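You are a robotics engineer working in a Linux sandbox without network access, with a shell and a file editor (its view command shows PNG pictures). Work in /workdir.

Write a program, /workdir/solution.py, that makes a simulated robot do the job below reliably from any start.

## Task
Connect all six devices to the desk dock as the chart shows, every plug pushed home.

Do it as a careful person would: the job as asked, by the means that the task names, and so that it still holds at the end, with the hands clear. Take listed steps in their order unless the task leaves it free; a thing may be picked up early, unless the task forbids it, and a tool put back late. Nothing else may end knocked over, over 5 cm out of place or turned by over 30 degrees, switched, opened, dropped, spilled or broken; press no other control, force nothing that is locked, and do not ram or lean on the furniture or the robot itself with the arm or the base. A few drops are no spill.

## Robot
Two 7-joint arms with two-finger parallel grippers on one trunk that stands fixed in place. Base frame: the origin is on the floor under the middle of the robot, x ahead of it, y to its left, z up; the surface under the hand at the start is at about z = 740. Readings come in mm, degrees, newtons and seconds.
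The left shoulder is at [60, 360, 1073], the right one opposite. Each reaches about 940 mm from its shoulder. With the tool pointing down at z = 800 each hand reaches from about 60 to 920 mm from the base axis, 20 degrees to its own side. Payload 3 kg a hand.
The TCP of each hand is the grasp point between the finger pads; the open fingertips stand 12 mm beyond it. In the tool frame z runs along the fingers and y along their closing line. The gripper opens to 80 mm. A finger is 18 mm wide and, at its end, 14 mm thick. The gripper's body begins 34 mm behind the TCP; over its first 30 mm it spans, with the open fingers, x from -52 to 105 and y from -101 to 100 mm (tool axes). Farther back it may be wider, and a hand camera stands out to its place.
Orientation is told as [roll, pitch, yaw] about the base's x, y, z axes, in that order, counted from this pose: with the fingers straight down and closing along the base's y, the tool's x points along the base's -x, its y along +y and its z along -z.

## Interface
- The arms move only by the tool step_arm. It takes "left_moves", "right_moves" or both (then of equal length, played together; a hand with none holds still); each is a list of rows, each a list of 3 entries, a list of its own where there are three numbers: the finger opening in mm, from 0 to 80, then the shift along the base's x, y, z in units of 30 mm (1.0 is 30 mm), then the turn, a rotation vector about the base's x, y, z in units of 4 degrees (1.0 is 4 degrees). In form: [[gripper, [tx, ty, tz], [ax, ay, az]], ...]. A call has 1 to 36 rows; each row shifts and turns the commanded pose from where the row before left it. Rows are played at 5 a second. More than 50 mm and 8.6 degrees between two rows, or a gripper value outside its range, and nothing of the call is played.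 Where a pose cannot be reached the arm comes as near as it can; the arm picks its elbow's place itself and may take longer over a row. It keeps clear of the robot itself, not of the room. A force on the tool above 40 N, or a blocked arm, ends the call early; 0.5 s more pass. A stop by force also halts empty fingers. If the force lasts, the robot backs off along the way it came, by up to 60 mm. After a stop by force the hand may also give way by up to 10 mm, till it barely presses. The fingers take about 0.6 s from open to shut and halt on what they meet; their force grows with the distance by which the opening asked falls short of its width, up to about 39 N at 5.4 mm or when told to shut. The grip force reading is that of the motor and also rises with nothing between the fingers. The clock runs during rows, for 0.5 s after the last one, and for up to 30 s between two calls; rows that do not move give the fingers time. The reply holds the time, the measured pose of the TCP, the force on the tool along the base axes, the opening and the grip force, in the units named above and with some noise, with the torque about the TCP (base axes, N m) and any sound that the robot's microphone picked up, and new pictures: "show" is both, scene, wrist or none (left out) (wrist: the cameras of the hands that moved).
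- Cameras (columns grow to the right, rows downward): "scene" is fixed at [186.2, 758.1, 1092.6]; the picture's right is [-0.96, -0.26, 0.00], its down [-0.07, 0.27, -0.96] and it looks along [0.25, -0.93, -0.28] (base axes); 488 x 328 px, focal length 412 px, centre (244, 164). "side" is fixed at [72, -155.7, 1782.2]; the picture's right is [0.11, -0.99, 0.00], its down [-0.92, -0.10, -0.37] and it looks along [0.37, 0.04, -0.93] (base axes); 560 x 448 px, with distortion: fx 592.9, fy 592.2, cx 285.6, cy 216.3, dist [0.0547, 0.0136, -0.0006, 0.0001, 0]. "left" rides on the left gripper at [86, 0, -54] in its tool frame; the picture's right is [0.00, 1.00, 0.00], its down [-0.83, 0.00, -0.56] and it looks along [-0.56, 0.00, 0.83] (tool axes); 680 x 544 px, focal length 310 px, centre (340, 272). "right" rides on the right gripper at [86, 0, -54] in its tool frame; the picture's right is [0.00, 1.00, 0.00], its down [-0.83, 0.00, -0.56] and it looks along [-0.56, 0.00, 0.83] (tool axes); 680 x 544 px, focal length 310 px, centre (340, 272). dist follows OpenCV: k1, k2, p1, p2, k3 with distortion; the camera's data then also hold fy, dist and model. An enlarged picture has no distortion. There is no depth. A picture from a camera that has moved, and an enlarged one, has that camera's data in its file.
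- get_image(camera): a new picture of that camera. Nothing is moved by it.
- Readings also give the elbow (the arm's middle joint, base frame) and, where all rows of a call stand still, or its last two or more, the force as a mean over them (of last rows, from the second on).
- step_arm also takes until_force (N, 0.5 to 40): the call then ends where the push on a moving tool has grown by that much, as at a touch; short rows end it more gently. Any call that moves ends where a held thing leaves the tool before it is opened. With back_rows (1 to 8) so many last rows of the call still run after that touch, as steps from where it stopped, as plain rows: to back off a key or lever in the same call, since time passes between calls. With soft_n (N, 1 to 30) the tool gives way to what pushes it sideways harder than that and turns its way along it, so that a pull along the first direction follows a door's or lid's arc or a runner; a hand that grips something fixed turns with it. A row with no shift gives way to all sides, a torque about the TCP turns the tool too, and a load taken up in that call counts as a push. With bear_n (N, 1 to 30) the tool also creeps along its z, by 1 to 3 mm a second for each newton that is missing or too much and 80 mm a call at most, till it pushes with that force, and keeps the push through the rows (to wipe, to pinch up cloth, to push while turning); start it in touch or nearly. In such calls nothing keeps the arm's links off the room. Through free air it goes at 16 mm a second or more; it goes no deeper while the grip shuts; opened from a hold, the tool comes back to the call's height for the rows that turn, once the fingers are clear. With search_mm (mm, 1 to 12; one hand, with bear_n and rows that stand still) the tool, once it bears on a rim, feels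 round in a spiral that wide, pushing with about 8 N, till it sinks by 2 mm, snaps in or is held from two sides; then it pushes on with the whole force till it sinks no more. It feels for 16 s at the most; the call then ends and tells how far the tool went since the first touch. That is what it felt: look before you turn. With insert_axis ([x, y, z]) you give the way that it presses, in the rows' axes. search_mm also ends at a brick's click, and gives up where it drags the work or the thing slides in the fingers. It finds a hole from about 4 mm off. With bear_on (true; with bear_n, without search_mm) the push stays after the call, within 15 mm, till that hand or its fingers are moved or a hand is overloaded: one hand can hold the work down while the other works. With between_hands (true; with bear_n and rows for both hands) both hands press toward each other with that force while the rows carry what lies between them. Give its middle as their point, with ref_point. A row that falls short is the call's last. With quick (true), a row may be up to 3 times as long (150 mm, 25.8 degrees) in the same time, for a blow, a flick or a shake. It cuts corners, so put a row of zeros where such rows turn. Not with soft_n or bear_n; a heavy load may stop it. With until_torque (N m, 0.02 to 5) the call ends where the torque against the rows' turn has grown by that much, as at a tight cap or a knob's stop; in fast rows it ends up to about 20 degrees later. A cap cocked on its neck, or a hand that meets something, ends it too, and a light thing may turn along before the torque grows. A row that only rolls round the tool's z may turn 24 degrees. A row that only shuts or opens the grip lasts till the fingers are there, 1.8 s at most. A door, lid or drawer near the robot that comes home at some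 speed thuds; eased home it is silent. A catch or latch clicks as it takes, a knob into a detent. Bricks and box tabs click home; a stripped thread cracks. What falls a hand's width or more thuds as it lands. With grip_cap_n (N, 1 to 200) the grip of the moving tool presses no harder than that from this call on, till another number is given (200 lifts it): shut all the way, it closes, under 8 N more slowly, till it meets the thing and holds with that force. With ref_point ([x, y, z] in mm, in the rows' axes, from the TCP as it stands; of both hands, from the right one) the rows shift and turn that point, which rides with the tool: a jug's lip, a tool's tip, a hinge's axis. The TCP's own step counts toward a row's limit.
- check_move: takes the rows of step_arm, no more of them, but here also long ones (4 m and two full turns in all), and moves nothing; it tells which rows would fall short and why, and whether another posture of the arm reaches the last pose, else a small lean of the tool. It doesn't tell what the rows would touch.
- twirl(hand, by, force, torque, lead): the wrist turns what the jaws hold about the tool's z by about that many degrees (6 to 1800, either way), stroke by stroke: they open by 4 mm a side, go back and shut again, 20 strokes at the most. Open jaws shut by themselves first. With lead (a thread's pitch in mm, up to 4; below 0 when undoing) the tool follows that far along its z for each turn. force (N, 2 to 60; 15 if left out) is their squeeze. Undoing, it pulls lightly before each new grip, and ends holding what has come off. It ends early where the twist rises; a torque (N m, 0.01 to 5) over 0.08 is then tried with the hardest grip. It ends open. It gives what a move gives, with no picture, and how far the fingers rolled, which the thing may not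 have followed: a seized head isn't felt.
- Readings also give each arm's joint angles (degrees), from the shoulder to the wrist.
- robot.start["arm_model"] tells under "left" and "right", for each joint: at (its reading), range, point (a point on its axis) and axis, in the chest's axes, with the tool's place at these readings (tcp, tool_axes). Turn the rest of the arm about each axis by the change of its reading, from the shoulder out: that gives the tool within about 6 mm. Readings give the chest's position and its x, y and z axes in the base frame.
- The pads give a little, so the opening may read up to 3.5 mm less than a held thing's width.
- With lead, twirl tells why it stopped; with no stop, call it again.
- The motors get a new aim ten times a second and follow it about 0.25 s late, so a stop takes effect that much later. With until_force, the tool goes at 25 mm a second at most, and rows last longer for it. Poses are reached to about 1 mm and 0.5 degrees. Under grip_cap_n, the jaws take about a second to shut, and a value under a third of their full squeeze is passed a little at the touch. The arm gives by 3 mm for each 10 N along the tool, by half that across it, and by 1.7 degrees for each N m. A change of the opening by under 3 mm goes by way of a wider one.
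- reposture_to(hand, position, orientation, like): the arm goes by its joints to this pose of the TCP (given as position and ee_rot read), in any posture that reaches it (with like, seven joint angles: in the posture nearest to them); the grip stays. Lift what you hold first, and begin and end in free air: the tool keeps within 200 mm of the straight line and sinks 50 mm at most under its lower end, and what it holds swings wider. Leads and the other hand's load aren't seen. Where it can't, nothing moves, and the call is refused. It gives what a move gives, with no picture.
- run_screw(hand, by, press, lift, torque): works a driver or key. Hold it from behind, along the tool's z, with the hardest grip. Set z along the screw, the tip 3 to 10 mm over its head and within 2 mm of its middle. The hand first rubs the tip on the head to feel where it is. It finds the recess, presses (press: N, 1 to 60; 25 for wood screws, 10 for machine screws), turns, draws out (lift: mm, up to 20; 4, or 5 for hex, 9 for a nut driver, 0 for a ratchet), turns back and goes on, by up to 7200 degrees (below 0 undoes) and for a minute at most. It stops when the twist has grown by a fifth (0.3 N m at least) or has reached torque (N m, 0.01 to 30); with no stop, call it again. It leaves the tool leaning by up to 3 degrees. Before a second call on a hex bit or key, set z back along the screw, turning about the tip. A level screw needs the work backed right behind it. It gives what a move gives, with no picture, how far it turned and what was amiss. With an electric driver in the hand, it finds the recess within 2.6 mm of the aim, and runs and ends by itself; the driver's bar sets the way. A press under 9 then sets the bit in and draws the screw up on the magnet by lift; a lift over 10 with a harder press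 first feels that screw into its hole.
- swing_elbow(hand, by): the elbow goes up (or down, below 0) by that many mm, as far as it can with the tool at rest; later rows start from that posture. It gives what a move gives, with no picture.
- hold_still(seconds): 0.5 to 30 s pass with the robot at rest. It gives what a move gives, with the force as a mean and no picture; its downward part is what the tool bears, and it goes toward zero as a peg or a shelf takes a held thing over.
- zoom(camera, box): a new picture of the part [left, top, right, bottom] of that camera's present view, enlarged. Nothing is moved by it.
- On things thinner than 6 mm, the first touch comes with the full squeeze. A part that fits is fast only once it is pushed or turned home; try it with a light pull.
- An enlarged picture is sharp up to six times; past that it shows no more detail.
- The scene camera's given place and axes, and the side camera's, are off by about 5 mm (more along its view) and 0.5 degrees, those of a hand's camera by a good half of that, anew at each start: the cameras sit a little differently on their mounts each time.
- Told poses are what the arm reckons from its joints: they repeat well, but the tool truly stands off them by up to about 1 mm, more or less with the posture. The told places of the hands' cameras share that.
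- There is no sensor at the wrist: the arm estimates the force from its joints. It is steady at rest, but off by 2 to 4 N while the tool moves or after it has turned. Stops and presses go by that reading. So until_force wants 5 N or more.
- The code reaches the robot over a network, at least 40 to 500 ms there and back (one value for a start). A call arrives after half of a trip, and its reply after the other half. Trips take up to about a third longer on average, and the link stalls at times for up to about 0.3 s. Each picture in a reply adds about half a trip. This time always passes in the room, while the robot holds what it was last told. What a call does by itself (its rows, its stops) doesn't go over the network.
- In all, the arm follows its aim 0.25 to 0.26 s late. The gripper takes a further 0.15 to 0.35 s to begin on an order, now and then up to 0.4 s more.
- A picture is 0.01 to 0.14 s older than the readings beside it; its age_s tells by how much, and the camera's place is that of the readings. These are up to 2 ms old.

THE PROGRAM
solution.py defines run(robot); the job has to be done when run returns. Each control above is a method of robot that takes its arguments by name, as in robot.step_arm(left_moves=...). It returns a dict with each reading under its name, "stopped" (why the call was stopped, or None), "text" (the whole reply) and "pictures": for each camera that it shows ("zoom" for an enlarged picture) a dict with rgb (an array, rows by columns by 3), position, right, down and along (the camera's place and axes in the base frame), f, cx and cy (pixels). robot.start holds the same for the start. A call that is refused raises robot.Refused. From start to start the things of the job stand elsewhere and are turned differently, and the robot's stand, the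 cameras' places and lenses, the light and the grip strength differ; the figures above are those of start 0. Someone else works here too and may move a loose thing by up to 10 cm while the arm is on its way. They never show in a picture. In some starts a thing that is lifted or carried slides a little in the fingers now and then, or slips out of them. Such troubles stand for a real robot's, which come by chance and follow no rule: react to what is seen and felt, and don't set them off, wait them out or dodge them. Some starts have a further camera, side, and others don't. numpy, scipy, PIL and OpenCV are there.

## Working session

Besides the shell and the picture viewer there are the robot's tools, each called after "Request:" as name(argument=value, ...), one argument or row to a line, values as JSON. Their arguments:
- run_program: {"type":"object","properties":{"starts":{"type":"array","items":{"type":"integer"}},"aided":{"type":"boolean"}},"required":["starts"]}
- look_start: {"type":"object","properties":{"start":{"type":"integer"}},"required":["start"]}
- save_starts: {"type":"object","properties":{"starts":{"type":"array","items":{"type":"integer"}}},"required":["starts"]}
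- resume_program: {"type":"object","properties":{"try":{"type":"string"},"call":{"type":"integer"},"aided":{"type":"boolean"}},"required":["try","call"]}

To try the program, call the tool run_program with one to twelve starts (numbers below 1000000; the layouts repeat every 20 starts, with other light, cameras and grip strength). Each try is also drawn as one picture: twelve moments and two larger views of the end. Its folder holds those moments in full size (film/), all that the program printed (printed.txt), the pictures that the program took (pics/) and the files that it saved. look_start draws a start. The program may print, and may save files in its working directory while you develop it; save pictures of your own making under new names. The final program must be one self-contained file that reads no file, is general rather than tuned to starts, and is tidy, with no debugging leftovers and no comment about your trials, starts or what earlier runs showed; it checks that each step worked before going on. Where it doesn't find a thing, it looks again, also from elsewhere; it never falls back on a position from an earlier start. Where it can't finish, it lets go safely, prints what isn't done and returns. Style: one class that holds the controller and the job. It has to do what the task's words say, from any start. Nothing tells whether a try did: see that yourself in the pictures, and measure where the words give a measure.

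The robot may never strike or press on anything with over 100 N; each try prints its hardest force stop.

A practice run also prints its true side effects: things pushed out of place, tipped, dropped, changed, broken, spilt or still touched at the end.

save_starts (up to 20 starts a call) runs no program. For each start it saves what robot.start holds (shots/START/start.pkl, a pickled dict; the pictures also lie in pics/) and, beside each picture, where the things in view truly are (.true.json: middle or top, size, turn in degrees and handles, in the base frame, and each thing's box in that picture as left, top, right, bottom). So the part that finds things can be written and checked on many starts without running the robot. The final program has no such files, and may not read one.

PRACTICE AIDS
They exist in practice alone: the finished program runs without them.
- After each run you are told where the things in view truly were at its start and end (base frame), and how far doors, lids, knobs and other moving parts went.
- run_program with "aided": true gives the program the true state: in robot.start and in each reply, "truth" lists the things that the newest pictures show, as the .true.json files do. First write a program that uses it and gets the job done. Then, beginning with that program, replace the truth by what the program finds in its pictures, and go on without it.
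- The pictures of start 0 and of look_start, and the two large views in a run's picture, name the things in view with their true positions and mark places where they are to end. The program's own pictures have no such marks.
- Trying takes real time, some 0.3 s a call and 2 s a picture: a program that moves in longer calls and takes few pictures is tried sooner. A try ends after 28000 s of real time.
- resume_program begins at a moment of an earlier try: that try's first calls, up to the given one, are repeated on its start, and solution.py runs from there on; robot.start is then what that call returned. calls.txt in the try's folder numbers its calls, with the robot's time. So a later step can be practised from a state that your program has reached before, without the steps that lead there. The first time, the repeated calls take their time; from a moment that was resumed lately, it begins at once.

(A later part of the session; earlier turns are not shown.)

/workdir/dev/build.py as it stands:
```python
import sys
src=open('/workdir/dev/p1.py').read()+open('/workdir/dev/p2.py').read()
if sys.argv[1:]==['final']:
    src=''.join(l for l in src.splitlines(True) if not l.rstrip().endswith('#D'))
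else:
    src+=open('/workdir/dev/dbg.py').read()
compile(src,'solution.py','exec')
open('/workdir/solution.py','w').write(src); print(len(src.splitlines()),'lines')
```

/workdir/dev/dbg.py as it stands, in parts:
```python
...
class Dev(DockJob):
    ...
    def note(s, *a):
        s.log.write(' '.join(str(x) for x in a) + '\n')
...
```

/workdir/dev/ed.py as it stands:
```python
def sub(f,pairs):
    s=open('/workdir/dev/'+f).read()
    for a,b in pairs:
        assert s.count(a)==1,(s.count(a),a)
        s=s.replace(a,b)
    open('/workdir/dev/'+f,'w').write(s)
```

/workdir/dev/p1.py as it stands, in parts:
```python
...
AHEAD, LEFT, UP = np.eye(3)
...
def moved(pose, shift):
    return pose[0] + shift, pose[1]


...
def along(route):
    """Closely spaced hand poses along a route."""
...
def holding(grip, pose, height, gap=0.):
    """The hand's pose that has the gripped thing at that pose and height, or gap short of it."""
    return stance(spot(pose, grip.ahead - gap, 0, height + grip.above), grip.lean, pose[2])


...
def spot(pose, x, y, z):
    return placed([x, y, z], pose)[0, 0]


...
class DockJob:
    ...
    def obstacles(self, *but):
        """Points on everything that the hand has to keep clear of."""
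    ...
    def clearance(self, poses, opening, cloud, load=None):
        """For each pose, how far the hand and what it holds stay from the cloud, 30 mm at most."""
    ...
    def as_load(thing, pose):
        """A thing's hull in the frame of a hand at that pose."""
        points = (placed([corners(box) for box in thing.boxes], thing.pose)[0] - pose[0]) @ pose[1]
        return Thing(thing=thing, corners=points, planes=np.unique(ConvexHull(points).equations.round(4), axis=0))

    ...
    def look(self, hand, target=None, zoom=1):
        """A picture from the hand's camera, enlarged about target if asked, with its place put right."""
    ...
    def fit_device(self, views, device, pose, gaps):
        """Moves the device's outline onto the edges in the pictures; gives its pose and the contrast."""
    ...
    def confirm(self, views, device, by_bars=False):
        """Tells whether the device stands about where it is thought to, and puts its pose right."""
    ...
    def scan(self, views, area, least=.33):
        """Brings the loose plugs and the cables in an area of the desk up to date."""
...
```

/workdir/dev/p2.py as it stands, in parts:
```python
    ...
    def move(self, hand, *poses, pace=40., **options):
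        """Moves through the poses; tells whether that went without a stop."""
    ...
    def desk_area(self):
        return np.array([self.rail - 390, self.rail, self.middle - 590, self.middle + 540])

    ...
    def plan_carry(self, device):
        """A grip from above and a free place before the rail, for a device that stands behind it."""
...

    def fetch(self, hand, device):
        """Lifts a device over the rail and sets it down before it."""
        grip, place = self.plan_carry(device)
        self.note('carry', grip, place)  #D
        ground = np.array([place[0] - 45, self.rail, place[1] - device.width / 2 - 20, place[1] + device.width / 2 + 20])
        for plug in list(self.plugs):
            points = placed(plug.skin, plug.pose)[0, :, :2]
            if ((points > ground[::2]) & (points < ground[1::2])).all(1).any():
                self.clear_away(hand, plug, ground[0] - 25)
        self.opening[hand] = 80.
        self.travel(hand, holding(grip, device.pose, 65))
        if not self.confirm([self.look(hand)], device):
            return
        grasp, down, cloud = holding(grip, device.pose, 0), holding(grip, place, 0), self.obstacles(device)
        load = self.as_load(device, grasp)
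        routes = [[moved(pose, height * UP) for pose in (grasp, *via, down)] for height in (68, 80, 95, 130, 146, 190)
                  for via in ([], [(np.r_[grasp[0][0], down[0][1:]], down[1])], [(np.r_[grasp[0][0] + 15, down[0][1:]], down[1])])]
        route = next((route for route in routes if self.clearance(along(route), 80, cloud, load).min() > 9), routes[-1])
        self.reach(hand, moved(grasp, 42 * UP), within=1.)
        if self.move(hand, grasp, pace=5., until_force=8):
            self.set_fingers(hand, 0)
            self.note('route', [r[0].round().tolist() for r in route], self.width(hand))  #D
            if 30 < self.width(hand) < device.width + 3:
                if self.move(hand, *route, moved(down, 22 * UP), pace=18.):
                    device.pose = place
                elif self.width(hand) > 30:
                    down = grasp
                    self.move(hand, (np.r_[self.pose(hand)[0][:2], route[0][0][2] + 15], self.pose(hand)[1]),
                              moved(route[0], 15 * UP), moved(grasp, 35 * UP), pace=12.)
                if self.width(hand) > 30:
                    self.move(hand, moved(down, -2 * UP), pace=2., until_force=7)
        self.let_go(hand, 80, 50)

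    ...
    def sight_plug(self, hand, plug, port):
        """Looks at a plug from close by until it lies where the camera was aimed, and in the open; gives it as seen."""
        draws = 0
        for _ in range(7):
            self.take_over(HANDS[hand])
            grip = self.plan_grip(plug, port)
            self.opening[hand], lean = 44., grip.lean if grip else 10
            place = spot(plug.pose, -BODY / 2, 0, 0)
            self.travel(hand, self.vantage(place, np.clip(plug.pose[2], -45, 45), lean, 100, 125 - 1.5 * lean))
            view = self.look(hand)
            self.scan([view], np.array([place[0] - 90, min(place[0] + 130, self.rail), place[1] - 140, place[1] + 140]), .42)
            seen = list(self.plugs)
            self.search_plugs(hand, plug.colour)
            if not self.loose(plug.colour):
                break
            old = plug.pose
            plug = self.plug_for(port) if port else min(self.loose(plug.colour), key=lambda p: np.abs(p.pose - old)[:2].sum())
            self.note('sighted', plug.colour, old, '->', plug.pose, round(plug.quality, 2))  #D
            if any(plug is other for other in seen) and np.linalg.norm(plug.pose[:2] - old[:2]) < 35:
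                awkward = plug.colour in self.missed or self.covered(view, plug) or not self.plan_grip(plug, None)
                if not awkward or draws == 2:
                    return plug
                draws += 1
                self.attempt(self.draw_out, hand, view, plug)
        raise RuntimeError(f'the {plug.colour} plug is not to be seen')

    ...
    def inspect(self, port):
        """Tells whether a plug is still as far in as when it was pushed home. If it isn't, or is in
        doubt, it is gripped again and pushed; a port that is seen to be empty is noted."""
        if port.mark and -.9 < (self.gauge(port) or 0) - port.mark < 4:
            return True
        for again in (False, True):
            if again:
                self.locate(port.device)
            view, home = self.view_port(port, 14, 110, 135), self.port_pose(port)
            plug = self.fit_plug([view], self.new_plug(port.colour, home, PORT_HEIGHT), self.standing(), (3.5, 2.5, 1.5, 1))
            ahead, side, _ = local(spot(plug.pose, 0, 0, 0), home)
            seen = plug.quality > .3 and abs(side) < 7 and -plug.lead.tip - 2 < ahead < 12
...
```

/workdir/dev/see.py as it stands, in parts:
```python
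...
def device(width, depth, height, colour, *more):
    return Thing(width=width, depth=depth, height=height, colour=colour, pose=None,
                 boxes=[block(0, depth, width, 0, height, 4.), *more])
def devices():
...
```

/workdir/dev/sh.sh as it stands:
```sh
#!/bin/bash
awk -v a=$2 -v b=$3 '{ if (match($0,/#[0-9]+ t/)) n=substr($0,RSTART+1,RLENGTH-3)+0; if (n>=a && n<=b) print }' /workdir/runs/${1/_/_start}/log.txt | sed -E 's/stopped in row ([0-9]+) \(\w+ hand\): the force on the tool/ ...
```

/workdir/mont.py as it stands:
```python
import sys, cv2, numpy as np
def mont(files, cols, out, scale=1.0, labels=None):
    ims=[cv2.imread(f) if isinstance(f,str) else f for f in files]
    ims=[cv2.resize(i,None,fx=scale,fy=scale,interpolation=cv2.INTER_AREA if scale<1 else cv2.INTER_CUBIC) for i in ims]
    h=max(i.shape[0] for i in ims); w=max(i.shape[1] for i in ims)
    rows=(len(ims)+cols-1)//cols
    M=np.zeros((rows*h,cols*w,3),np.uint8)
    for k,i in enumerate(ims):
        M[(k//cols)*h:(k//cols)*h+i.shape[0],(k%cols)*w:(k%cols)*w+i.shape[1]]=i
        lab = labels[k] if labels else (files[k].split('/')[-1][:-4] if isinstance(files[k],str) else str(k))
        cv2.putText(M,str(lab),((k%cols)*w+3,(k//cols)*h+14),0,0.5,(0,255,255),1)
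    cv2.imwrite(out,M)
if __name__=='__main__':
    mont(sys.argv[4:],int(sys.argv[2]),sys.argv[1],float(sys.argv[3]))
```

```bash
cd /workdir; bash dev/sh.sh 032_169 200 225 220 | grep -v "^cand"; echo; bash dev/sh.sh 032_171 380 425 200 | grep -E "shoulder|inspect|REPRESS|INSERT|grip"; bash dev/sh.sh 032_171 1 425 200 | grep -E "shoulder|INSERT"
```

```text
#200 t332.6 r n6 p[519.6, -456.6, 812.3] r[0.1, -13.9, 0.2] F[2.0, -0.3, -2.1] w25.4  
travel right [[495.0, -457.0, 850.0], [531.0, -456.0, 899.0], [556.0, -456.0, 899.0]] lean 0 lack -1.5 ends [ 8.6 19.2]
#201 t334.9 r n8 p[555.5, -456.2, 898.8] r[0.0, 0.1, 0.0] F[-0.6, 0.5, 0.1] w44.3  
VIEW 44 #202 cpu 48
shoulder white projector 10.9 -1.8 moved None
NEXT black dock bla10 blu150 blu290 yel305 yel445
travel right [[480.0, -456.0, 1000.0]] lean 0 lack -6.9 ends [18.9 30. ]
#203 t336.5 r n4 p[480.1, -456.4, 1000.0] r[0.1, 0.0, -0.1] F[2.5, 1.9, -0.9] w44.3  
#204 t339.8 r n0 p[380.0, -410.2, 1149.7] r[-0.2, -0.1, 0.0] F[0.9, 1.5, 0.2] w44.3  
#205 t342.3 l n0 p[430.0, 260.4, 1019.6] r[0.2, 0.0, -0.2] F[-0.9, -0.3, 1.0] w80.0  
travel left [[228.0, 168.0, 812.0]] lean 14 lack -18.0 ends [30. 30.]
#206 t344.8 l n8 p[283.2, 192.0, 868.7] r[0.4, -10.2, 12.5] F[0.6, 0.2, -0.1] w43.9  ['left hand out of reach, approached as far as the arm can: row 6 (row 6: joint 4 at its end (1 is at the shoulder); short by 38.0 mm a
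TROUBLE the left hand falls short
NEXT black dock bla50 blu140 blu280 yel295 yel435
travel left [[228.0, 168.0, 812.0]] lean 14 lack -18.0 ends [30. 30.]
#207 t345.8 l n3 p[279.2, 188.9, 862.4] r[0.6, -10.6, 12.9] F[0.8, 0.1, -0.3] w43.9  ['left hand out of reach, approached as far as the arm can: row 1 (row 1: joint 4 at its end (1 is at the shoulder); short by 34.0 mm a
TROUBLE the left hand falls short
NEXT black dock bla100 blu140 blu280 yel295 yel435
travel left [[228.0, 168.0, 812.0]] lean 14 lack -18.0 ends [30. 30.]
#208 t346.8 l n3 p[274.7, 185.9, 857.0] r[0.6, -10.6, 13.4] F[1.3, -0.5, -0.5] w43.9  ['left hand out of reach, approached as far as the arm can: row 1 (row 1: joint 4 at its end (1 is at the shoulder); short by 30.0 mm 
TROUBLE the left hand falls short
NEXT blue dock bla150 blu140 blu280 yel295 yel435
travel left [[405.0, -10.0, 812.0]] lean 14 lack -18.0 ends [30. 30.]
#209 t349.1 l n7 p[405.5, -9.4, 813.1] r[0.0, -14.0, -15.1] F[-0.6, -0.1, -0.2] w43.9  
VIEW 45 #210 cpu 49
sighted blue [421.8 -14.5 -15. ] -> [422.4 -16.1 -14. ] 0.88
WAY black [439.9  31.4 -14.5] 19
travel left [[423.0, 36.0, 812.0]] lean 14 lack -18.0 ends [30. 30.]
#211 t351.7 l n3 p[422.7, 36.0, 812.4] r[-0.1, -14.1, -14.6] F[-0.1, -1.3, -1.4] w43.9  
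VIEW 46 #212 cpu 50
sighted black [439.9  31.4 -14.5] -> [441.3  29.3 -18. ] 0.73
pick black namespace(lean=14, ahead=-16, above=np.float64(9.920845775708967), width=12, opening=26)
travel left [[426.0, 34.0, 777.0]] lean 14 lack -1.5 ends [30.  10.8]
#213 t354.2 l n2 p[425.7, 33.3, 776.7] r[0.0, -14.1, -17.9] F[0.0, 1.1, -0.9] w26.0  
#214 t355.2 l n2 p[426.5, 34.4, 769.9] r[0.0, -14.1, -17.9] F[-0.1, -0.3, -0.3] w26.0  
#215 t357.0 l n6 p[426.1, 35.0, 755.5] r[0.0, -14.1, -17.9] F[0.5, -1.0, 0.7] w26.0  
#216 t359.4 l n2 p[425.9, 35.0, 755.4] r[0.2, -13.8, -18.0] F[0.0, -0.4, 0.2] w12.1  
light 0.1 10.0
#217 t360.4 l n2 p[425.9, 34.9, 755.4] r[0.2, -13.8, -18.0] F[-0.1, -0.4, 0.4] w12.0  
gripped 0.0 ahead -16.2 high 0.1 [-0.1, -0.4, 0.4]
draped 0
#218 t362.0 l n5 p[425.6, 34.1, 795.7] r[0.2, -13.8, -18.0] F[1.4, -0.7, -1.4] w11.8  
VIEW 47 #219 cpu 51
lay down black (np.float64(43.193673917571836), array([482. ,  50.1,   0. ]))
travel left [[466.0, 50.0, 790.0]] lean 14 lack -16.4 ends [28.5 30. ]
#220 t363.8 l n4 p[465.7, 50.4, 790.8] r[-0.2, -14.0, -0.1] F[0.9, 0.3, -0.8] w11.8  
#221 t364.8 l n2 p[465.6, 50.2, 769.5] r[-0.1, -14.0, 0.0] F[0.0, 0.0, -0.2] w11.8  
#222 t366.8 l n7 p[466.2, 50.1, 755.5] r[-0.1, -14.0, 0.0] F[-1.7, 0.7, -0.5] w11.8  
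#223 t368.1 l n2 p[466.2, 50.1, 755.6] r[-0.1, -14.0, 0.0] F[-1.6, 0.8, -0.2] w21.8  
#224 t369.9 l n6 p[457.0, 50.7, 788.7] r[-0.1, -14.0, 0.0] F[-0.5, 0.0, -0.9] w21.8  
travel left [[406.0, -13.0, 812.0]] lean 14 lack -12.3 ends [24.3 30. ]
#225 t371.9 l n4 p[405.7, -13.4, 813.1] r[0.4, -14.0, -14.4] F[0.0, 0.4, 0.3] w43.8  
VIEW 48 #226 cpu 52
sighted blue [422.6 -17.2 -14.5] -> [422.5 -16.3 -14. ] 0.88
pick blue namespace(lean=14, ahead=-20, above=np.float64(9.920845775708967), width=16, opening=30)
travel left [[403.0, -11.0, 777.0]] lean 14 lack -3.1 ends [30.  15.1]

shoulder red dock 3.7 -1.0 moved -0.4
shoulder white dock 10.9 -0.8 moved -0.2
shoulder yellow dock 5.0 -2.4 moved -0.8
shoulder blue dock 6.9 -1.2 moved -0.2
shoulder black dock 4.2 0.2 moved -0.2
shoulder blue drive 7.1 -0.6 moved 0.0
shoulder yellow router 5.5 -1.2 moved 0.0
shoulder yellow router 5.5 -1.2 moved 0.0
shoulder blue drive 7.0 -0.6 moved 0.0
shoulder black dock 4.4 -0.2 moved -0.6
shoulder blue dock 6.9 -1.4 moved -0.4
shoulder yellow dock 5.1 -2.4 moved -0.8
shoulder white dock 10.7 -0.6 moved 0.0
shoulder red dock 3.7 -1.0 moved 0.0
shoulder green dock 3.8 -1.2 moved -0.2
shoulder green speaker 3.8 0.0 moved 0.4
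shoulder red microphone 3.8 -1.8 moved -0.6
shoulder white projector 11.2 -1.8 moved -0.2
INSERT green dock snap True short [-1.6  0.4  0.4] [-14.5, -0.5, 2.6] False snap
INSERT green dock snap True short [-1.6  0.4  0.3] [-21.2, -1.3, 3.6] False None
shoulder green dock 3.8 -1.0 moved None
INSERT green speaker snap True short [-0.7 -0.1  0.5] [-19.1, 0.8, -4.1] False snap
shoulder green speaker 3.8 -0.4 moved None
INSERT black dock snap True short [-0.8  0.1  0.3] [-14.1, 0.7, 2.4] False snap
INSERT black dock snap True short [-0.8  0.1  0.3] [-22.1, 2.2, 3.7] False None
shoulder black dock 4.0 0.4 moved None
INSERT blue dock snap True short [-0.2  0.5  0. ] [-18.2, 3.0, 3.1] False snap
shoulder blue dock 6.9 -1.0 moved None
INSERT blue drive snap True short [-0.8  0.2 -0.3] [-15.8, 0.4, 0.1] False snap
INSERT blue drive snap True short [-0.9  0.2 -0.4] [-22.7, 0.2, -0.3] False None
shoulder blue drive 7.1 -0.6 moved None
INSERT yellow dock snap True short [-0.7  0.3  0.1] [-17.9, 4.2, 2.2] False snap
shoulder yellow dock 5.4 -1.6 moved None
INSERT yellow router snap True short [-1.  -0.1  0.1] [-14.4, -0.2, 0.4] False snap
INSERT yellow router snap True short [-1.1 -0.1  0. ] [-24.3, -1.5, 0.3] False None
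shoulder yellow router 5.5 -1.2 moved None
INSERT red dock snap True short [-1.  -0.1 -0.2] [-15.6, -1.0, 1.9] False snap
INSERT red dock snap True short [-1.1 -0.  -0.2] [-22.8, 0.0, 2.7] False None
shoulder red dock 3.8 -0.6 moved None
INSERT red microphone snap True short [-0.9  0.1  0.1] [-11.8, 1.2, 3.0] False snap
INSERT red microphone snap True short [-1.   0.1  0. ] [-18.1, 2.2, 3.7] False None
shoulder red microphone 3.8 -1.2 moved None
INSERT white dock snap True short [ 0.2  0.1 -0.1] [-20.4, -2.9, 1.5] False snap
shoulder white dock 10.8 -0.6 moved None
INSERT white projector snap True short [-1.2  0.3  0. ] [-13.0, 1.0, 3.8] False snap
INSERT white projector snap True short [-1.2  0.3  0. ] [-19.6, 2.6, 4.6] False None
shoulder white projector 10.7 -1.6 moved None
shoulder white projector 10.9 -1.6 moved 0.0
shoulder red microphone 3.8 -1.8 moved -0.6
shoulder green speaker 3.9 -0.2 moved 0.2
shoulder green dock 3.8 -1.2 moved -0.2
shoulder red dock 3.6 -3.2 moved -2.6
INSERT red dock snap True short [-0.9 -0.5 -0.1] [-15.3, 1.6, 1.7] False None
INSERT red dock snap True short [-1.1 -0.8 -0.2] [-24.1, 0.1, 5.3] False None
shoulder red dock 3.7 -1.0 moved -0.4
shoulder white dock 10.9 -0.8 moved -0.2
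shoulder yellow dock 5.0 -2.4 moved -0.8
shoulder blue dock 6.9 -1.2 moved -0.2
shoulder black dock 4.2 0.2 moved -0.2
shoulder blue drive 7.1 -0.6 moved 0.0
shoulder yellow router 5.5 -1.2 moved 0.0
shoulder yellow router 5.5 -1.2 moved 0.0
shoulder blue drive 7.0 -0.6 moved 0.0
shoulder black dock 4.4 -0.2 moved -0.6
shoulder blue dock 6.9 -1.4 moved -0.4
shoulder yellow dock 5.1 -2.4 moved -0.8
shoulder white dock 10.7 -0.6 moved 0.0
shoulder red dock 3.7 -1.0 moved 0.0
shoulder green dock 3.8 -1.2 moved -0.2
shoulder green speaker 3.8 0.0 moved 0.4
shoulder red microphone 3.8 -1.8 moved -0.6
shoulder white projector 11.2 -1.8 moved -0.2
```

```bash
cd /workdir; cat dev/res.py; cat dev/dbg.py; grep -n -B3 "INSERT" runs/032_start162/log.txt | cut -c1-150 | head -60; grep "^plugs\|cand black" runs/032_start169/log.txt | head -3 | cut -c1-200
```

```text
# res.py run view 'python to run with job restored'
import sys,pickle,base64,glob
R=sorted(glob.glob('/workdir/runs/'+sys.argv[1].replace('_','_start')))[0]
s=pickle.load(open(f'{R}/v{int(sys.argv[2]):03d}.pkl','rb'))['job']; s['cables']=s['cables'][:0]
src=''.join(open(f'/workdir/dev/{f}.py').read() for f in ('p1','p2','dbg'))
src+=f'''
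import base64
def run(robot):
    J=job=Dev(robot); s=pickle.loads(base64.b64decode({base64.b64encode(pickle.dumps(s))!r}))
    for k,(p,se) in s['dev'].items(): J.devices[k].pose,J.devices[k].seated=p,se
    for c,p,q in s['plugs']: J.plugs.append(J.new_plug(c,p)); J.plugs[-1].quality=q
    for p,f in zip(J.ports,s['filled']): p.filled=f
    J.rail,J.middle,J.mount,J.grey=s['rail'],s['middle'],s['mount'],s['grey']; J.stops=[J.rail]
    J.opening={{h:round(min(80.,J.width(h)),1) for h in HANDS}}
    P={{(p.colour,p.device.name):p for p in J.ports}}
    try: exec({sys.argv[3]!r},globals(),locals())
    except Exception: print(traceback.format_exc()[-1200:])
    print('t', job.state['time'], 'views', job.nv, 'calls', job.robot.n)
'''
open('/workdir/solution.py','w').write(src)


# ---- development wrapper
import pickle, time, traceback
np.set_printoptions(suppress=True, precision=1, linewidth=250)
class Tap:
    def __init__(s, robot, log):
        s.r, s.log, s.start, s.Refused, s.n, s.truth = robot, log, robot.start, robot.Refused, 0, None
    def __getattr__(s, name):
        def call(**kw):
            r = getattr(s.r, name)(**kw); s.n += 1
            s.truth = r.get('truth')
            if 'time' in r and 'left_position' in r:
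                hs = [h for h in HANDS if h + '_moves' in kw or kw.get('hand') == h] or ['left']
                ex = [l[:150] for l in r['text'].split('\n') if not any(l.startswith(k) for k in ("time", "left_", "right_", "chest", "left joints", "right joints", "stops so", "head pan"))]
                for h in hs:
                    s.log.write(f"    #{s.n} t{r['time']} {h[0]} n{len(kw.get(h + '_moves', []))} p{r[h + '_position']} r{r[h + '_ee_rot']} F{r[h + '_wrist_force']} w{r[h + '_gripper_width']} el{[round(e) for e in r[h + '_elbow']]} q{[round(e) for e in r[h + '_joint angles']]} {r['stopped'] or ''} {ex or ''}\n")
            return r
        return call
class Dev(DockJob):
    def __init__(s, robot):
        s.log = open('log.txt', 'w', buffering=1); s.nv = 0
        super().__init__(Tap(robot, s.log))
    def note(s, *a):
        s.log.write(' '.join(str(x) for x in a) + '\n')
    def snapshot(s):
        return pickle.loads(pickle.dumps(dict(dev={k: (d.pose, d.seated) for k, d in s.devices.items()}, plugs=[(p.colour, p.pose, getattr(p, 'quality', 0)) for p in s.plugs], filled=[p.filled for p in s.ports], rail=s.rail, middle=s.middle, mount=s.mount, grey=s.grey, cables=s.cables.astype(np.float32)[:4000])))
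    def develop(s, view):
        d = dict(vars(view)); d['rgb'] = cv2.imencode('.jpg', view.rgb[:, :, ::-1], [cv2.IMWRITE_JPEG_QUALITY, 97, cv2.IMWRITE_JPEG_SAMPLING_FACTOR, cv2.IMWRITE_JPEG_SAMPLING_FACTOR_444])[1]
        view = super().develop(view)
        pickle.dump(dict(view=d, job=s.snapshot(), truth=s.robot.truth), open(f'v{s.nv:03d}.pkl', 'wb'))
        s.note(f'VIEW {s.nv} #{s.robot.n} cpu {time.process_time():.0f}'); s.nv += 1
        return view
def run(robot):
    job = Dev(robot)
    try:
        job.work()
    except Exception:
        print(traceback.format_exc()[-1200:])
    print('t', job.state['time'], 'views', job.nv, 'calls', job.robot.n)
    job.note('END', job.snapshot()['dev'])
152-port green dock 1.4 1.7 1.0
153-    #73 t127.3 r n6 p[618.3, -54.8, 777.8] r[-0.4, -14.2, 0.0] F[-1.3, 0.4, 0.3] w11.6 el[189, -94, 1213] q[-105, -54, 136, 110, 59, 28, -5]  
154-    #74 t130.0 r n11 p[638.6, -54.8, 778.3] r[0.0, -13.9, -0.2] F[-11.5, -3.5, 4.9] w11.6 el[202, -96, 1203] q[-107, -56, 136, 106, 58, 30, -5]  [
155:INSERT green dock snap True short [-1.5 -0.  -0.6] [-11.5, -3.5, 4.9] False snap
156-    #75 t131.0 r n2 p[638.7, -54.8, 778.3] r[0.0, -13.8, -0.1] F[-17.9, -4.4, 5.4] w11.6 el[202, -96, 1203] q[-107, -56, 135, 106, 58, 30, -5]  
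157:INSERT green dock snap True short [-1.6 -0.  -0.6] [-17.9, -4.4, 5.4] False None
--
197-    #94 t164.7 r n2 p[617.8, -148.6, 779.1] r[-0.3, -36.0, 0.0] F[0.3, -1.1, 0.8] w11.6 el[212, -109, 1217] q[-112, -52, 143, 111, 130, 2, -80]  
198-    #95 t165.7 r n2 p[618.1, -149.7, 778.9] r[0.3, -35.8, -0.3] F[0.5, -0.6, 1.2] w11.6 el[213, -111, 1218] q[-112, -52, 143, 111, 130, 2, -80]  
199-    #96 t168.4 r n11 p[638.2, -149.6, 778.7] r[0.4, -36.0, -0.4] F[-10.1, -0.4, 1.0] w11.6 el[232, -121, 1215] q[-117, -52, 146, 107, 126, 1, -79]
200:INSERT green speaker snap True short [-1.3  0.2  0.5] [-10.1, -0.4, 1.0] False snap
201-    #97 t169.4 r n2 p[638.2, -149.5, 778.7] r[0.3, -35.8, -0.4] F[-16.7, -0.4, 2.4] w11.6 el[233, -122, 1215] q[-117, -52, 147, 107, 126, 0, -79] 
202:INSERT green speaker snap True short [-1.3  0.1  0.5] [-16.7, -0.4, 2.4] False None
--
234-port red dock 0.4 1.7 1.0
235-    #114 t194.2 r n6 p[625.8, -16.0, 777.8] r[0.2, -14.2, -0.2] F[-0.3, -0.2, -0.3] w11.6 el[165, -66, 1170] q[-97, -64, 127, 103, 68, 37, -4]  
236-    #115 t196.4 r n8 p[639.5, -16.7, 777.7] r[0.1, -13.6, 0.2] F[-10.8, -2.8, 1.9] w11.6 el[176, -69, 1164] q[-100, -65, 127, 100, 67, 39, -4]  ['
237:INSERT red dock snap True short [-2.1  0.3 -0.1] [-10.8, -2.8, 1.9] False snap
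238-    #116 t197.4 r n2 p[639.5, -16.7, 777.7] r[0.1, -13.5, 0.2] F[-17.5, -3.4, 2.8] w11.6 el[177, -69, 1164] q[-100, -65, 126, 100, 67, 39, -4]  
239:INSERT red dock snap True short [-2.1  0.3 -0.1] [-17.5, -3.4, 2.8] False None
--
270-port red microphone 0.6 1.6 1.0
271-    #132 t222.9 r n6 p[631.2, -248.8, 779.5] r[0.1, -32.3, 0.1] F[-1.0, -0.4, -0.2] w11.6 el[203, -91, 1191] q[-105, -60, 126, 121, 120, 23, -68] 
272-    #133 t225.3 r n9 p[645.8, -249.4, 778.8] r[0.0, -31.7, 0.1] F[-7.5, 0.0, 0.7] w11.6 el[213, -94, 1186] q[-107, -60, 127, 118, 116, 23, -65]  [
273:INSERT red microphone snap True short [-2.4  0.1  0.3] [-7.5, 0.0, 0.7] False snap
274-    #134 t226.3 r n2 p[646.1, -249.5, 778.8] r[0.0, -31.5, 0.1] F[-16.4, -0.1, 1.5] w11.6 el[213, -94, 1186] q[-108, -60, 127, 118, 116, 24, -65] 
275:INSERT red microphone snap True short [-2.7  0.2  0.3] [-16.4, -0.1, 1.5] False None
--
309-    #153 t254.3 r n2 p[624.0, 21.1, 780.3] r[0.0, -14.0, 0.2] F[-0.2, -0.2, -0.3] w19.1 el[156, -58, 1153] q[-95, -67, 124, 98, 68, 41, 0]  
310-    #154 t255.3 r n2 p[623.1, 21.4, 779.9] r[0.0, -13.9, -0.3] F[0.0, -0.8, -0.7] w19.1 el[155, -58, 1153] q[-95, -67, 124, 99, 68, 41, 1]  
311-    #155 t257.7 r n9 p[639.6, 21.6, 780.5] r[0.1, -13.8, 0.1] F[-12.2, -2.6, 1.8] w19.1 el[169, -61, 1146] q[-98, -68, 124, 95, 67, 43, 1]  ['hear
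312:INSERT white dock snap True short [-2.2 -0.2 -0.4] [-12.2, -2.6, 1.8] False snap
313-    #156 t258.7 r n2 p[639.7, 21.6, 780.6] r[0.0, -13.7, 0.1] F[-18.1, -4.4, 3.6] w19.1 el[169, -61, 1146] q[-98, -68, 124, 95, 67, 43, 1]  
314:INSERT white dock snap True short [-2.3 -0.2 -0.5] [-18.1, -4.4, 3.6] False None
--
345-port white projector -0.5 1.4 0.99
346-    #174 t284.6 r n6 p[613.1, -352.3, 778.2] r[0.2, -14.0, -0.3] F[-0.7, 0.2, -0.6] w19.1 el[252, -144, 1226] q[-118, -53, 125, 125, 87, 35, -55] 
347-    #175 t286.9 r n9 p[628.9, -352.3, 778.6] r[-0.1, -13.5, 0.1] F[-12.7, 1.6, 2.7] w19.1 el[259, -145, 1217] q[-119, -55, 125, 122, 85, 36, -53] 
348:INSERT white projector snap True short [-1.8  0.2 -0.1] [-12.7, 1.6, 2.7] False snap
349-    #176 t287.9 r n2 p[628.9, -352.4, 778.6] r[-0.1, -13.3, 0.1] F[-19.8, 2.6, 4.0] w19.1 el[259, -145, 1217] q[-120, -55, 125, 122, 85, 36, -53] 
350:INSERT white projector snap True short [-1.8  0.2 -0.1] [-19.8, 2.6, 4.0] False None
--
385-port black dock -0.5 1.0 1.0
386-    #196 t320.0 l n6 p[623.5, 134.7, 778.3] r[0.3, -14.2, 0.2] F[1.1, 0.3, -1.3] w11.6 el[195, 99, 1214] q[-105, -54, 131, 115, 70, 29, -20]  
387-    #197 t322.3 l n9 p[638.3, 135.1, 778.1] r[0.0, -13.6, 0.1] F[-16.6, 3.3, 2.7] w11.6 el[205, 100, 1208] q[-107, -56, 131, 112, 70, 31, -20]  ['
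388:INSERT black dock snap True short [-0.9 -0.2  0.1] [-16.6, 3.3, 2.7] False snap
--
418-port blue dock 0.0 1.0 1.0
419-    #214 t345.5 l n6 p[623.2, 96.7, 778.0] r[-0.1, -14.0, 0.1] F[1.5, 0.6, 0.8] w15.1 el[184, 88, 1204] q[-102, -56, 130, 112, 70, 32, -15]  
420-    #215 t347.9 l n9 p[638.0, 96.8, 777.8] r[-0.1, -13.7, 0.2] F[-11.9, 1.4, 1.5] w15.1 el[196, 91, 1198] q[-105, -57, 130, 109, 68, 33, -14]  ['h
421:INSERT blue dock snap True short [-0.7  0.1  0.1] [-11.9, 1.4, 1.5] False snap
422-    #216 t348.8 l n2 p[638.1, 96.7, 777.9] r[0.3, -13.4, -0.1] F[-21.2, 1.8, 4.7] w15.1 el[196, 90, 1197] q[-105, -58, 130, 109, 67, 33, -14]  
423:INSERT blue dock snap True short [-0.8  0.2  0. ] [-21.2, 1.8, 4.7] False None
--
452-port blue drive 0.8 1.4 1.0
453-    #232 t373.6 l n7 p[603.3, 338.4, 779.6] r[0.3, -35.9, -0.4] F[1.5, 0.3, 1.8] w15.1 el[241, 141, 1235] q[-116, -50, 129, 128, 137, 24, -99]  
454-    #233 t375.9 l n9 p[620.4, 339.7, 779.4] r[-0.1, -35.5, -0.2] F[-11.3, -1.6, 0.1] w15.1 el[250, 145, 1229] q[-119, -51, 130, 125, 134, 24, -96]
455:INSERT blue drive snap True short [-2.8 -0.9 -0.2] [-11.3, -1.6, 0.1] False snap
456-    #234 t376.9 l n2 p[621.0, 339.5, 779.3] r[-0.1, -35.4, -0.1] F[-16.8, -3.0, 0.3] w15.1 el[250, 145, 1229] q[-119, -51, 130, 124, 133, 24, -95]
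457:INSERT blue drive snap True short [-3.4 -0.7 -0.1] [-16.8, -3.0, 0.3] False None
  cand black [ 247. -250.    7.]0.35 [ 242. -225.   86.]0.33 [245. 174.  17.]0.50 [437.  36.  -2.]0.48 [252. 109.  42.]0.32
plugs black[245. 174.  17.]0.50 blue[479. 209. -14.]0.83 blue[422. -14. -12.]0.83 yellow[434. -58.   0.]0.70 yellow[429. 312.   0.]0.68 white[ 419. -447.  -12.]0.63 white[503. -82. -14.]0.57 red[ 472.
  cand black [486. -95. -72.]0.14 [503. -88. -15.]0.22
```

```bash
cd /workdir; cat > solution.py <<'E'
def run(robot):
    r=robot.step_arm(left_moves=[[0,[1.5/30,0,0],[0,0,0]]]*7)
    print(r['left_position'],r['left_wrist_force'],r.get('heard'))
    for i in range(40):
        r=robot.step_arm(left_moves=[[0,[.3/30,0,0],[0,0,0]]])
        print(i,r['left_position'][0],r['left_wrist_force'][0],r.get('heard'))
        if r['left_wrist_force'][0]<-20: break
E
head -3 runs/032_start162/calls.txt; sed -n 213,216p runs/032_start162/calls.txt | cut -c1-150; grep -n -B3 "INSERT yellow dock" runs/032_start162/log.txt | cut -c1-120
```

```text
1 2.0 s step_arm
2 2.1 s get_image
3 2.3 s get_image
213 343.7 s zoom
214 345.5 s step_arm
215 347.9 s step_arm
216 348.8 s step_arm
486-port yellow dock 0.0 1.3 1.0
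487-    #251 t400.5 l n6 p[619.9, 58.5, 776.3] r[0.1, -14.1, -0.1] F[0.3, 0.0, 0.2] w15.1 el[182, 86, 1202] q[-102, -56,
488-    #252 t403.2 l n11 p[638.7, 58.9, 776.3] r[-0.1, -13.7, 0.1] F[-15.0, 1.9, 2.8] w15.1 el[194, 88, 1193] q[-105, -
489:INSERT yellow dock snap True short [-1.1 -0.  -0.1] [-15.0, 1.9, 2.8] False snap
490-    #253 t404.2 l n2 p[638.8, 58.8, 776.3] r[0.0, -13.6, 0.1] F[-21.4, 3.9, 4.3] w15.1 el[195, 88, 1193] q[-105, -58
491:INSERT yellow dock snap True short [-1.2  0.1 -0.1] [-21.4, 3.9, 4.3] False None
```

Request:
resume_program(
  try="032_start162",
  call=214,
)

```text
start 162: the program ran to its end; ended at 378 s after 41 calls; force stops 1, the hardest at 40 N; side effects: dk drive lead a is still touched; picture: runs/033_start162/film.png
truly, at the start (base frame, mm): yellow lead middle [432.0, 244.0, 743.0]; yellow plug middle [571.0, 66.0, 747.0], turned -87.0 degrees; yellow plug middle [545.0, 436.0, 747.0], turned -86.0 degrees; blue lead middle [426.0, 237.0, 743.0]; blue plug middle [499.0, 107.0, 745.0], turned -100.0 degrees; blue plug middle [538.0, 335.0, 745.0], turned -102.0 degrees; black lead middle [542.0, 276.0, 744.0]; black plug middle [545.0, 205.0, 745.0], turned -118.0 degrees; green lead middle [457.0, -87.0, 746.0]; green plug middle [519.0, -41.0, 746.0], turned -89.0 degrees; green plug middle [528.0, -122.0, 746.0], turned -82.0 degrees; red lead middle [492.0, -129.0, 742.0]; red plug middle [584.0, -13.0, 745.0], turned -90.0 degrees; red plug middle [586.0, -244.0, 745.0], turned -89.0 degrees; white lead middle [391.0, -171.0, 742.0]; white plug middle [470.0, 39.0, 745.0], turned -77.0 degrees
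truly, at the end (base frame, mm): yellow lead middle [446.0, 227.0, 743.0]; yellow plug middle [553.0, 60.0, 747.0], turned -79.0 degrees; yellow plug middle [545.0, 436.0, 747.0], turned -86.0 degrees; blue lead middle [503.0, 207.0, 751.0]; blue plug middle [643.0, 97.0, 768.0], turned -90.0 degrees; blue plug middle [539.0, 333.0, 745.0], turned -86.0 degrees; black lead middle [574.0, 204.0, 751.0]; black plug middle [643.0, 135.0, 768.0], turned -90.0 degrees; green lead middle [582.0, -103.0, 763.0]; green plug middle [645.0, -55.0, 768.0], turned -90.0 degrees; green plug middle [651.0, -149.0, 768.0], turned -90.0 degrees; red lead middle [555.0, -134.0, 752.0]; red plug middle [642.0, -17.0, 768.0], turned -90.0 degrees; red plug middle [652.0, -249.0, 768.0], turned -90.0 degrees; white lead middle [513.0, -161.0, 749.0]; white plug middle [643.0, 21.0, 768.0], turned -90.0 degrees
[631.3, 96.7, 777.9] [-4.6, 2.2, 1.5] None
0 631.6 -6.2 None
1 631.6 -5.8 None
2 631.6 -6.0 None
3 632.8 -6.9 None
4 632.8 -6.7 None
5 632.8 -6.8 None
6 632.8 -6.7 None
7 633.3 -9.1 None
8 633.3 -9.1 None
9 633.3 -8.9 None
10 633.5 -9.9 None
11 633.6 -10.2 None
12 633.7 -10.0 None
13 634.2 -11.2 None
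14 634.2 -10.5 None
15 635.8 -9.2 None
16 635.8 -8.0 None
17 636.5 -9.1 None
18 636.6 -8.7 None
19 636.6 -8.9 None
20 637.1 -9.0 snap
21 637.2 -8.8 None
22 637.8 -9.6 None
23 637.9 -9.3 None
24 638.1 -9.2 None
25 638.1 -9.1 None
26 638.1 -10.5 None
27 638.1 -10.5 None
28 638.1 -12.7 None
29 638.1 -13.0 None
30 638.1 -13.0 None
31 638.1 -12.9 None
32 638.2 -16.9 None
33 638.2 -16.9 None
34 638.2 -16.9 None
35 638.2 -16.9 None
36 638.2 -19.8 None
37 638.2 -19.7 None
38 638.2 -19.7 None
39 638.3 -22.4 None
```

```bash
cd /workdir; grep -h "^shoulder" runs/032*/log.txt | awk '$NF!="None"{print $NF}' | sort -n | uniq -c; grep "^shoulder" runs/032*/log.txt | awk '$NF!="None" && $NF<-0.5' | cut -c1-100
```

```text
      1 -2.6
      3 -0.8
      6 -0.6
      6 -0.4
     32 -0.2
     59 0.0
      1 0.1
     25 0.2
      9 0.4
      1 0.6
runs/032_start160/log.txt:shoulder green dock 3.8 -2.0 moved -0.6
runs/032_start163/log.txt:shoulder black dock 4.4 -1.4 moved -0.8
runs/032_start171/log.txt:shoulder red microphone 3.8 -1.8 moved -0.6
runs/032_start171/log.txt:shoulder red dock 3.6 -3.2 moved -2.6
runs/032_start171/log.txt:shoulder yellow dock 5.0 -2.4 moved -0.8
runs/032_start171/log.txt:shoulder black dock 4.4 -0.2 moved -0.6
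runs/032_start171/log.txt:shoulder yellow dock 5.1 -2.4 moved -0.8
runs/032_start171/log.txt:shoulder red microphone 3.8 -1.8 moved -0.6
runs/032_start177/log.txt:shoulder red microphone 3.8 -3.6 moved -0.6
runs/032_start177/log.txt:shoulder red dock 3.6 -1.8 moved -0.6
```

```bash
cd /workdir/dev; cat ed.py; python - <<'E'
from ed import sub
sub('p2.py',[
("np.array([self.rail - 390, self.rail,","np.array([self.rail - 360, self.rail,"),
("""            self.scan([view], np.array([place[0] - 90, min(place[0] + 130, self.rail), place[1] - 140, place[1] + 140]), .42)
""","""            near = np.clip(place[0] + np.array([-90, 130]), *self.desk_area()[:2])
            self.scan([view], np.r_[near, place[1] - 140, place[1] + 140], .42)
"""),
("if port.mark and -.9 < (self.gauge","if port.mark and -.7 < (self.gauge"),
("""        if not self.confirm([self.look(hand)], device):
            return
        grasp, down, cloud = holding(grip, device.pose, 0), holding(grip, place, 0), self.obstacles(device)
        load = self.as_load(device, grasp)
        routes = [[moved(pose, height * UP) for pose in (grasp, *via, down)] for height in (68, 80, 95, 130, 146, 190)
                  for via in ([], [(np.r_[grasp[0][0], down[0][1:]], down[1])], [(np.r_[grasp[0][0] + 15, down[0][1:]], down[1])])]
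        route = next((route for route in routes if self.clearance(along(route), 80, cloud, load).min() > 9), routes[-1])
""","""        # From so near, the place of the part to be gripped is seen better than the device's turn.
        pose, quality = self.fit_device([self.look(hand)], device, device.pose, (4, 2.5, 1.5, 1))
        error = spot(pose, grip.ahead, 0, 0) - spot(device.pose, grip.ahead, 0, 0)
        self.note('top', device.pose, pose, error, round(quality, 2))  #D
        if quality < .48 or np.abs(error).max() > 10:
            return
        device.pose = device.pose + error
        grasp, down = holding(grip, device.pose, 0), holding(grip, place, 0)
        route = self.plan_lift(device, grasp, down)
"""),
("""                    down = grasp
                    self.move(hand, (np.r_[self.pose(hand)[0][:2], route[0][0][2] + 15], self.pose(hand)[1]),
                              moved(route[0], 15 * UP), moved(grasp, 35 * UP), pace=12.)
""","""                    (position, axes), down, top = self.pose(hand), grasp, route[-1][0][2] + 15
                    self.move(hand, (np.r_[position[:2], top], axes), (np.r_[grasp[0][:2], top], grasp[1]),
                              moved(grasp, 35 * UP), pace=12.)
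"""),
("""    def fetch(self, hand, device):
""","""    def plan_lift(self, device, grasp, down):
        \"\"\"The lowest free way for a gripped device: along the back of the rail, and then over it.\"\"\"
        cloud, load = self.obstacles(device), self.as_load(device, grasp)

        def room(*route):
            return self.clearance(along(route), 80, cloud, load).min()
        for height, back in itertools.product((68, 80, 95, 130, 146, 190), (0, 15, None)):
            via = grasp if back is None else (np.r_[grasp[0][0] + back, down[0][1:]], down[1])
            low, high = ([moved(pose, rise * UP) for pose in (grasp, via)] for rise in (8, height))
            over = high[1], moved(down, height * UP)
            if room(*over) > 9:
                if room(*low, over[0]) > min(6, room(low[0]) - 1):
                    return [*low, *over]
                if room(*high) > 9:
                    break
        return [*high, over[1]]

    def fetch(self, hand, device):
"""),
])
E
grep -h "^confirm" ../runs/03[12]*/log.txt | head -0; for r in ../runs/03[12]*; do grep -A40 "^carry" $r/log.txt | grep -B1 -A0 "^confirm" | grep confirm | head -1; done
```

```text
def sub(f,pairs):
    s=open('/workdir/dev/'+f).read()
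    for a,b in pairs:
        assert s.count(a)==1,(s.count(a),a)
        s=s.replace(a,b)
    open('/workdir/dev/'+f,'w').write(s)
confirm router [671.8 182.   16.6] -> [672.6 181.6  15.4] 0.62
confirm projector [ 724.4 -411.7  -22.7] -> [ 726.2 -411.5  -22.9] 0.81
confirm router [697.4 333.6  19.4] -> [697.6 333.8  19.4] 0.74
confirm router [662.9 206.9   5.5] -> [663.1 206.5   6. ] 0.65
confirm router [676.7 279.2 -21.9] -> [676.3 280.2 -22.3] 0.76
confirm router [762.9 161.1  13. ] -> [763.5 160.7  13.2] 0.69
confirm router [708.7 257.7   0.7] -> [709.1 257.9   0.5] 0.77
confirm router [671.  182.   16.3] -> [672.6 181.4  15.4] 0.72
confirm projector [ 723.6 -411.1  -22.9] -> [ 725.  -410.5  -22.3] 0.73
confirm router [695.8 332.6  19.4] -> [696.8 332.6  19. ] 0.73
confirm router [661.5 207.7   5.5] -> [662.3 207.3   5.8] 0.68
confirm router [674.9 278.  -20.7] -> [676.1 279.2 -21.6] 0.77
confirm router [762.7 161.9  13. ] -> [763.1 161.9  12.3] 0.71
confirm router [731.1 317.2  18.7] -> [731.3 316.8  17.5] 0.71
confirm router [708.9 257.7   0.5] -> [709.3 257.7  -0. ] 0.75
```

```bash
cd /workdir/dev; cat dv.py; python build.py; cat > t_lift.py <<'E'
import glob,re,time
from dv import *
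for r in sorted(glob.glob('/workdir/runs/03[12]*')):
    L=open(r+'/log.txt').read().split('\n'); seen=set()
    for i,l in enumerate(L):
        if l.startswith('route'):
            j=max(k for k in range(i) if L[k].startswith('VIEW')); v=int(L[j].split()[1])
            name=L[j+1].split()[1]
            run=r.split('/')[-1].replace('start','')
            out=load(run,v); J,view=out[0],out[1]
            d=J.devices[name]; g,p=J.plan_carry(d)
            t=time.time()
            route=J.plan_lift(d,S.holding(g,d.pose,0),S.holding(g,p,0))
            print(run,name,d.pose.round(),[x[0].round().astype(int).tolist() for x in route],round(time.time()-t,2))
E
python t_lift.py
```

```text
import pickle,sys,time,functools,os,glob
sys.path.insert(0,'/workdir')
from mont import mont
exec(open('/workdir/dev/p1.py').read()+open('/workdir/dev/p2.py').read())
np.set_printoptions(suppress=True,precision=2,linewidth=200)
DockJob.note=lambda s,*a: print(*a) if getattr(s,'loud',0) else None
def raw(run,n):
    d=pickle.load(open(f'/workdir/runs/{run}/x_{n}.pkl','rb'))
    u,_,vt=np.linalg.svd(np.array([d['right'],d['down'],d['along']],float))
    return Thing(rgb=d['rgb'],eye=np.array(d['position'],float),axes=u@vt,f=d['f'],centre=np.array([d['cx'],d['cy']]),pose=(d['tcp'],d['R']),opening=d['w'],truth=d['truth'],hand=d['cam'],load=None)
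def gam(im,g=0.7): return np.ascontiguousarray((255*(np.clip(im,0,255)/255.)**g).astype(np.uint8))
def newjob(): return DockJob(Thing(start={}))
def rdir(run): return sorted(glob.glob(f'/workdir/runs/{run}*' if '_' not in str(run) else '/workdir/runs/'+run.replace('_','_start')))[0]
def load(run,n,after=False):
    """view n of a run and the job as it was then (after: as at the next view)"""
    R=rdir(run); d=pickle.load(open(f'{R}/v{n:03d}.pkl','rb')); J=newjob(); s=d['job']
    if after and os.path.exists(f'{R}/v{n+1:03d}.pkl'): s=pickle.load(open(f'{R}/v{n+1:03d}.pkl','rb'))['job']
    for k,(p,se) in s['dev'].items(): J.devices[k].pose,J.devices[k].seated=p,se
    for c,p,q in s['plugs']: J.plugs.append(J.new_plug(c,p)); J.plugs[-1].quality=q
    for p,f in zip(J.ports,s['filled']): p.filled=f
    J.rail,J.middle,J.mount,J.grey,J.cables=s['rail'],s['middle'],s['mount'],s['grey'],s['cables']
    v=Thing(**d['view']); v.rgb=cv2.imdecode(v.rgb,1)[:,:,::-1].copy(); v.truth=d['truth']
    return J,J.develop(v)
def draw(v,things,im=None,sc=1):
    if im is None: im=cv2.resize(gam(v.rgb[:,:,::-1]),None,fx=sc,fy=sc,interpolation=cv2.INTER_CUBIC)
    for t in things:
        if t.pose is None: continue
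        for b in (t.boxes if hasattr(t,'name') else t.boxes[:2]):
            p,n=outline(b,local(v.eye,t.pose),2)
            for e in p.reshape(-1,2,3):
                if ((placed(e,t.pose)[0]-v.eye)@v.axes[2]).min()<10: continue
                u=(project(v,placed(e,t.pose))[0]+.5)*sc-.5
                if np.abs(u).max()<3000: cv2.line(im,tuple((u[0]*16).astype(int)),tuple((u[1]*16).astype(int)),(255,0,255),1,cv2.LINE_AA,4)
    return im
1449 linesTraceback (most recent call last):
  File "/workdir/dev/t_lift.py", line 13, in <module>
    route=J.plan_lift(d,S.holding(g,d.pose,0),S.holding(g,p,0))
                        ^
NameError: name 'S' is not defined
```

```bash
cd /workdir/dev; sed -i 's/S\.holding/holding/g' t_lift.py; python t_lift.py
```

```text
031_140 router [672. 182.  17.] [[692, 188, 859], [692, 288, 859], [692, 288, 919], [569, 288, 919]] 0.07
031_145 projector [ 724. -412.  -23.] [[763, -428, 805], [763, -448, 805], [763, -448, 927], [559, -448, 927]] 0.49
031_146 router [697. 334.  19.] [[733, 346, 859], [733, 382, 859], [733, 382, 919], [584, 382, 919]] 0.06
031_149 router [663. 207.   6.] [[692, 210, 859], [692, 326, 859], [692, 326, 919], [578, 326, 919]] 0.07
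031_152 router [677. 279. -22.] [[712, 265, 859], [712, 338, 859], [712, 338, 919], [586, 338, 919]] 0.06
031_156 router [763. 161.  13.] [[799, 169, 859], [799, 275, 859], [799, 275, 919], [685, 275, 919]] 0.07
031_156 microphone [ 774. -375.  -24.] [[807, -389, 903], [807, -397, 903], [807, -397, 963], [695, -397, 963]] 0.06
031_159 router [709. 258.   1.] [[746, 258, 859], [746, 336, 859], [746, 336, 919], [636, 336, 919]] 0.06
032_160 router [671. 182.  16.] [[699, 190, 859], [699, 291, 859], [699, 291, 919], [578, 291, 919]] 0.07
032_165 projector [ 724. -411.  -23.] [[762, -427, 805], [762, -446, 805], [762, -446, 927], [560, -446, 927]] 0.48
032_166 router [696. 333.  19.] [[731, 345, 859], [731, 378, 859], [731, 378, 919], [582, 378, 919]] 0.06
032_169 router [662. 208.   6.] [[691, 210, 859], [691, 328, 859], [691, 328, 919], [577, 328, 919]] 0.07
032_172 router [675. 278. -21.] [[710, 265, 859], [710, 336, 859], [710, 336, 919], [585, 336, 919]] 0.06
032_176 router [763. 162.  13.] [[799, 170, 859], [799, 281, 859], [799, 281, 919], [686, 281, 919]] 0.07
032_176 microphone [ 774. -376.  -23.] [[807, -390, 903], [807, -397, 903], [807, -397, 963], [695, -397, 963]] 0.06
032_178 router [731. 317.  19.] [[767, 329, 859], [767, 396, 859], [767, 396, 919], [636, 396, 919]] 0.06
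032_179 router [709. 258.   0.] [[746, 258, 859], [746, 335, 859], [746, 335, 919], [636, 335, 919]] 0.06
```

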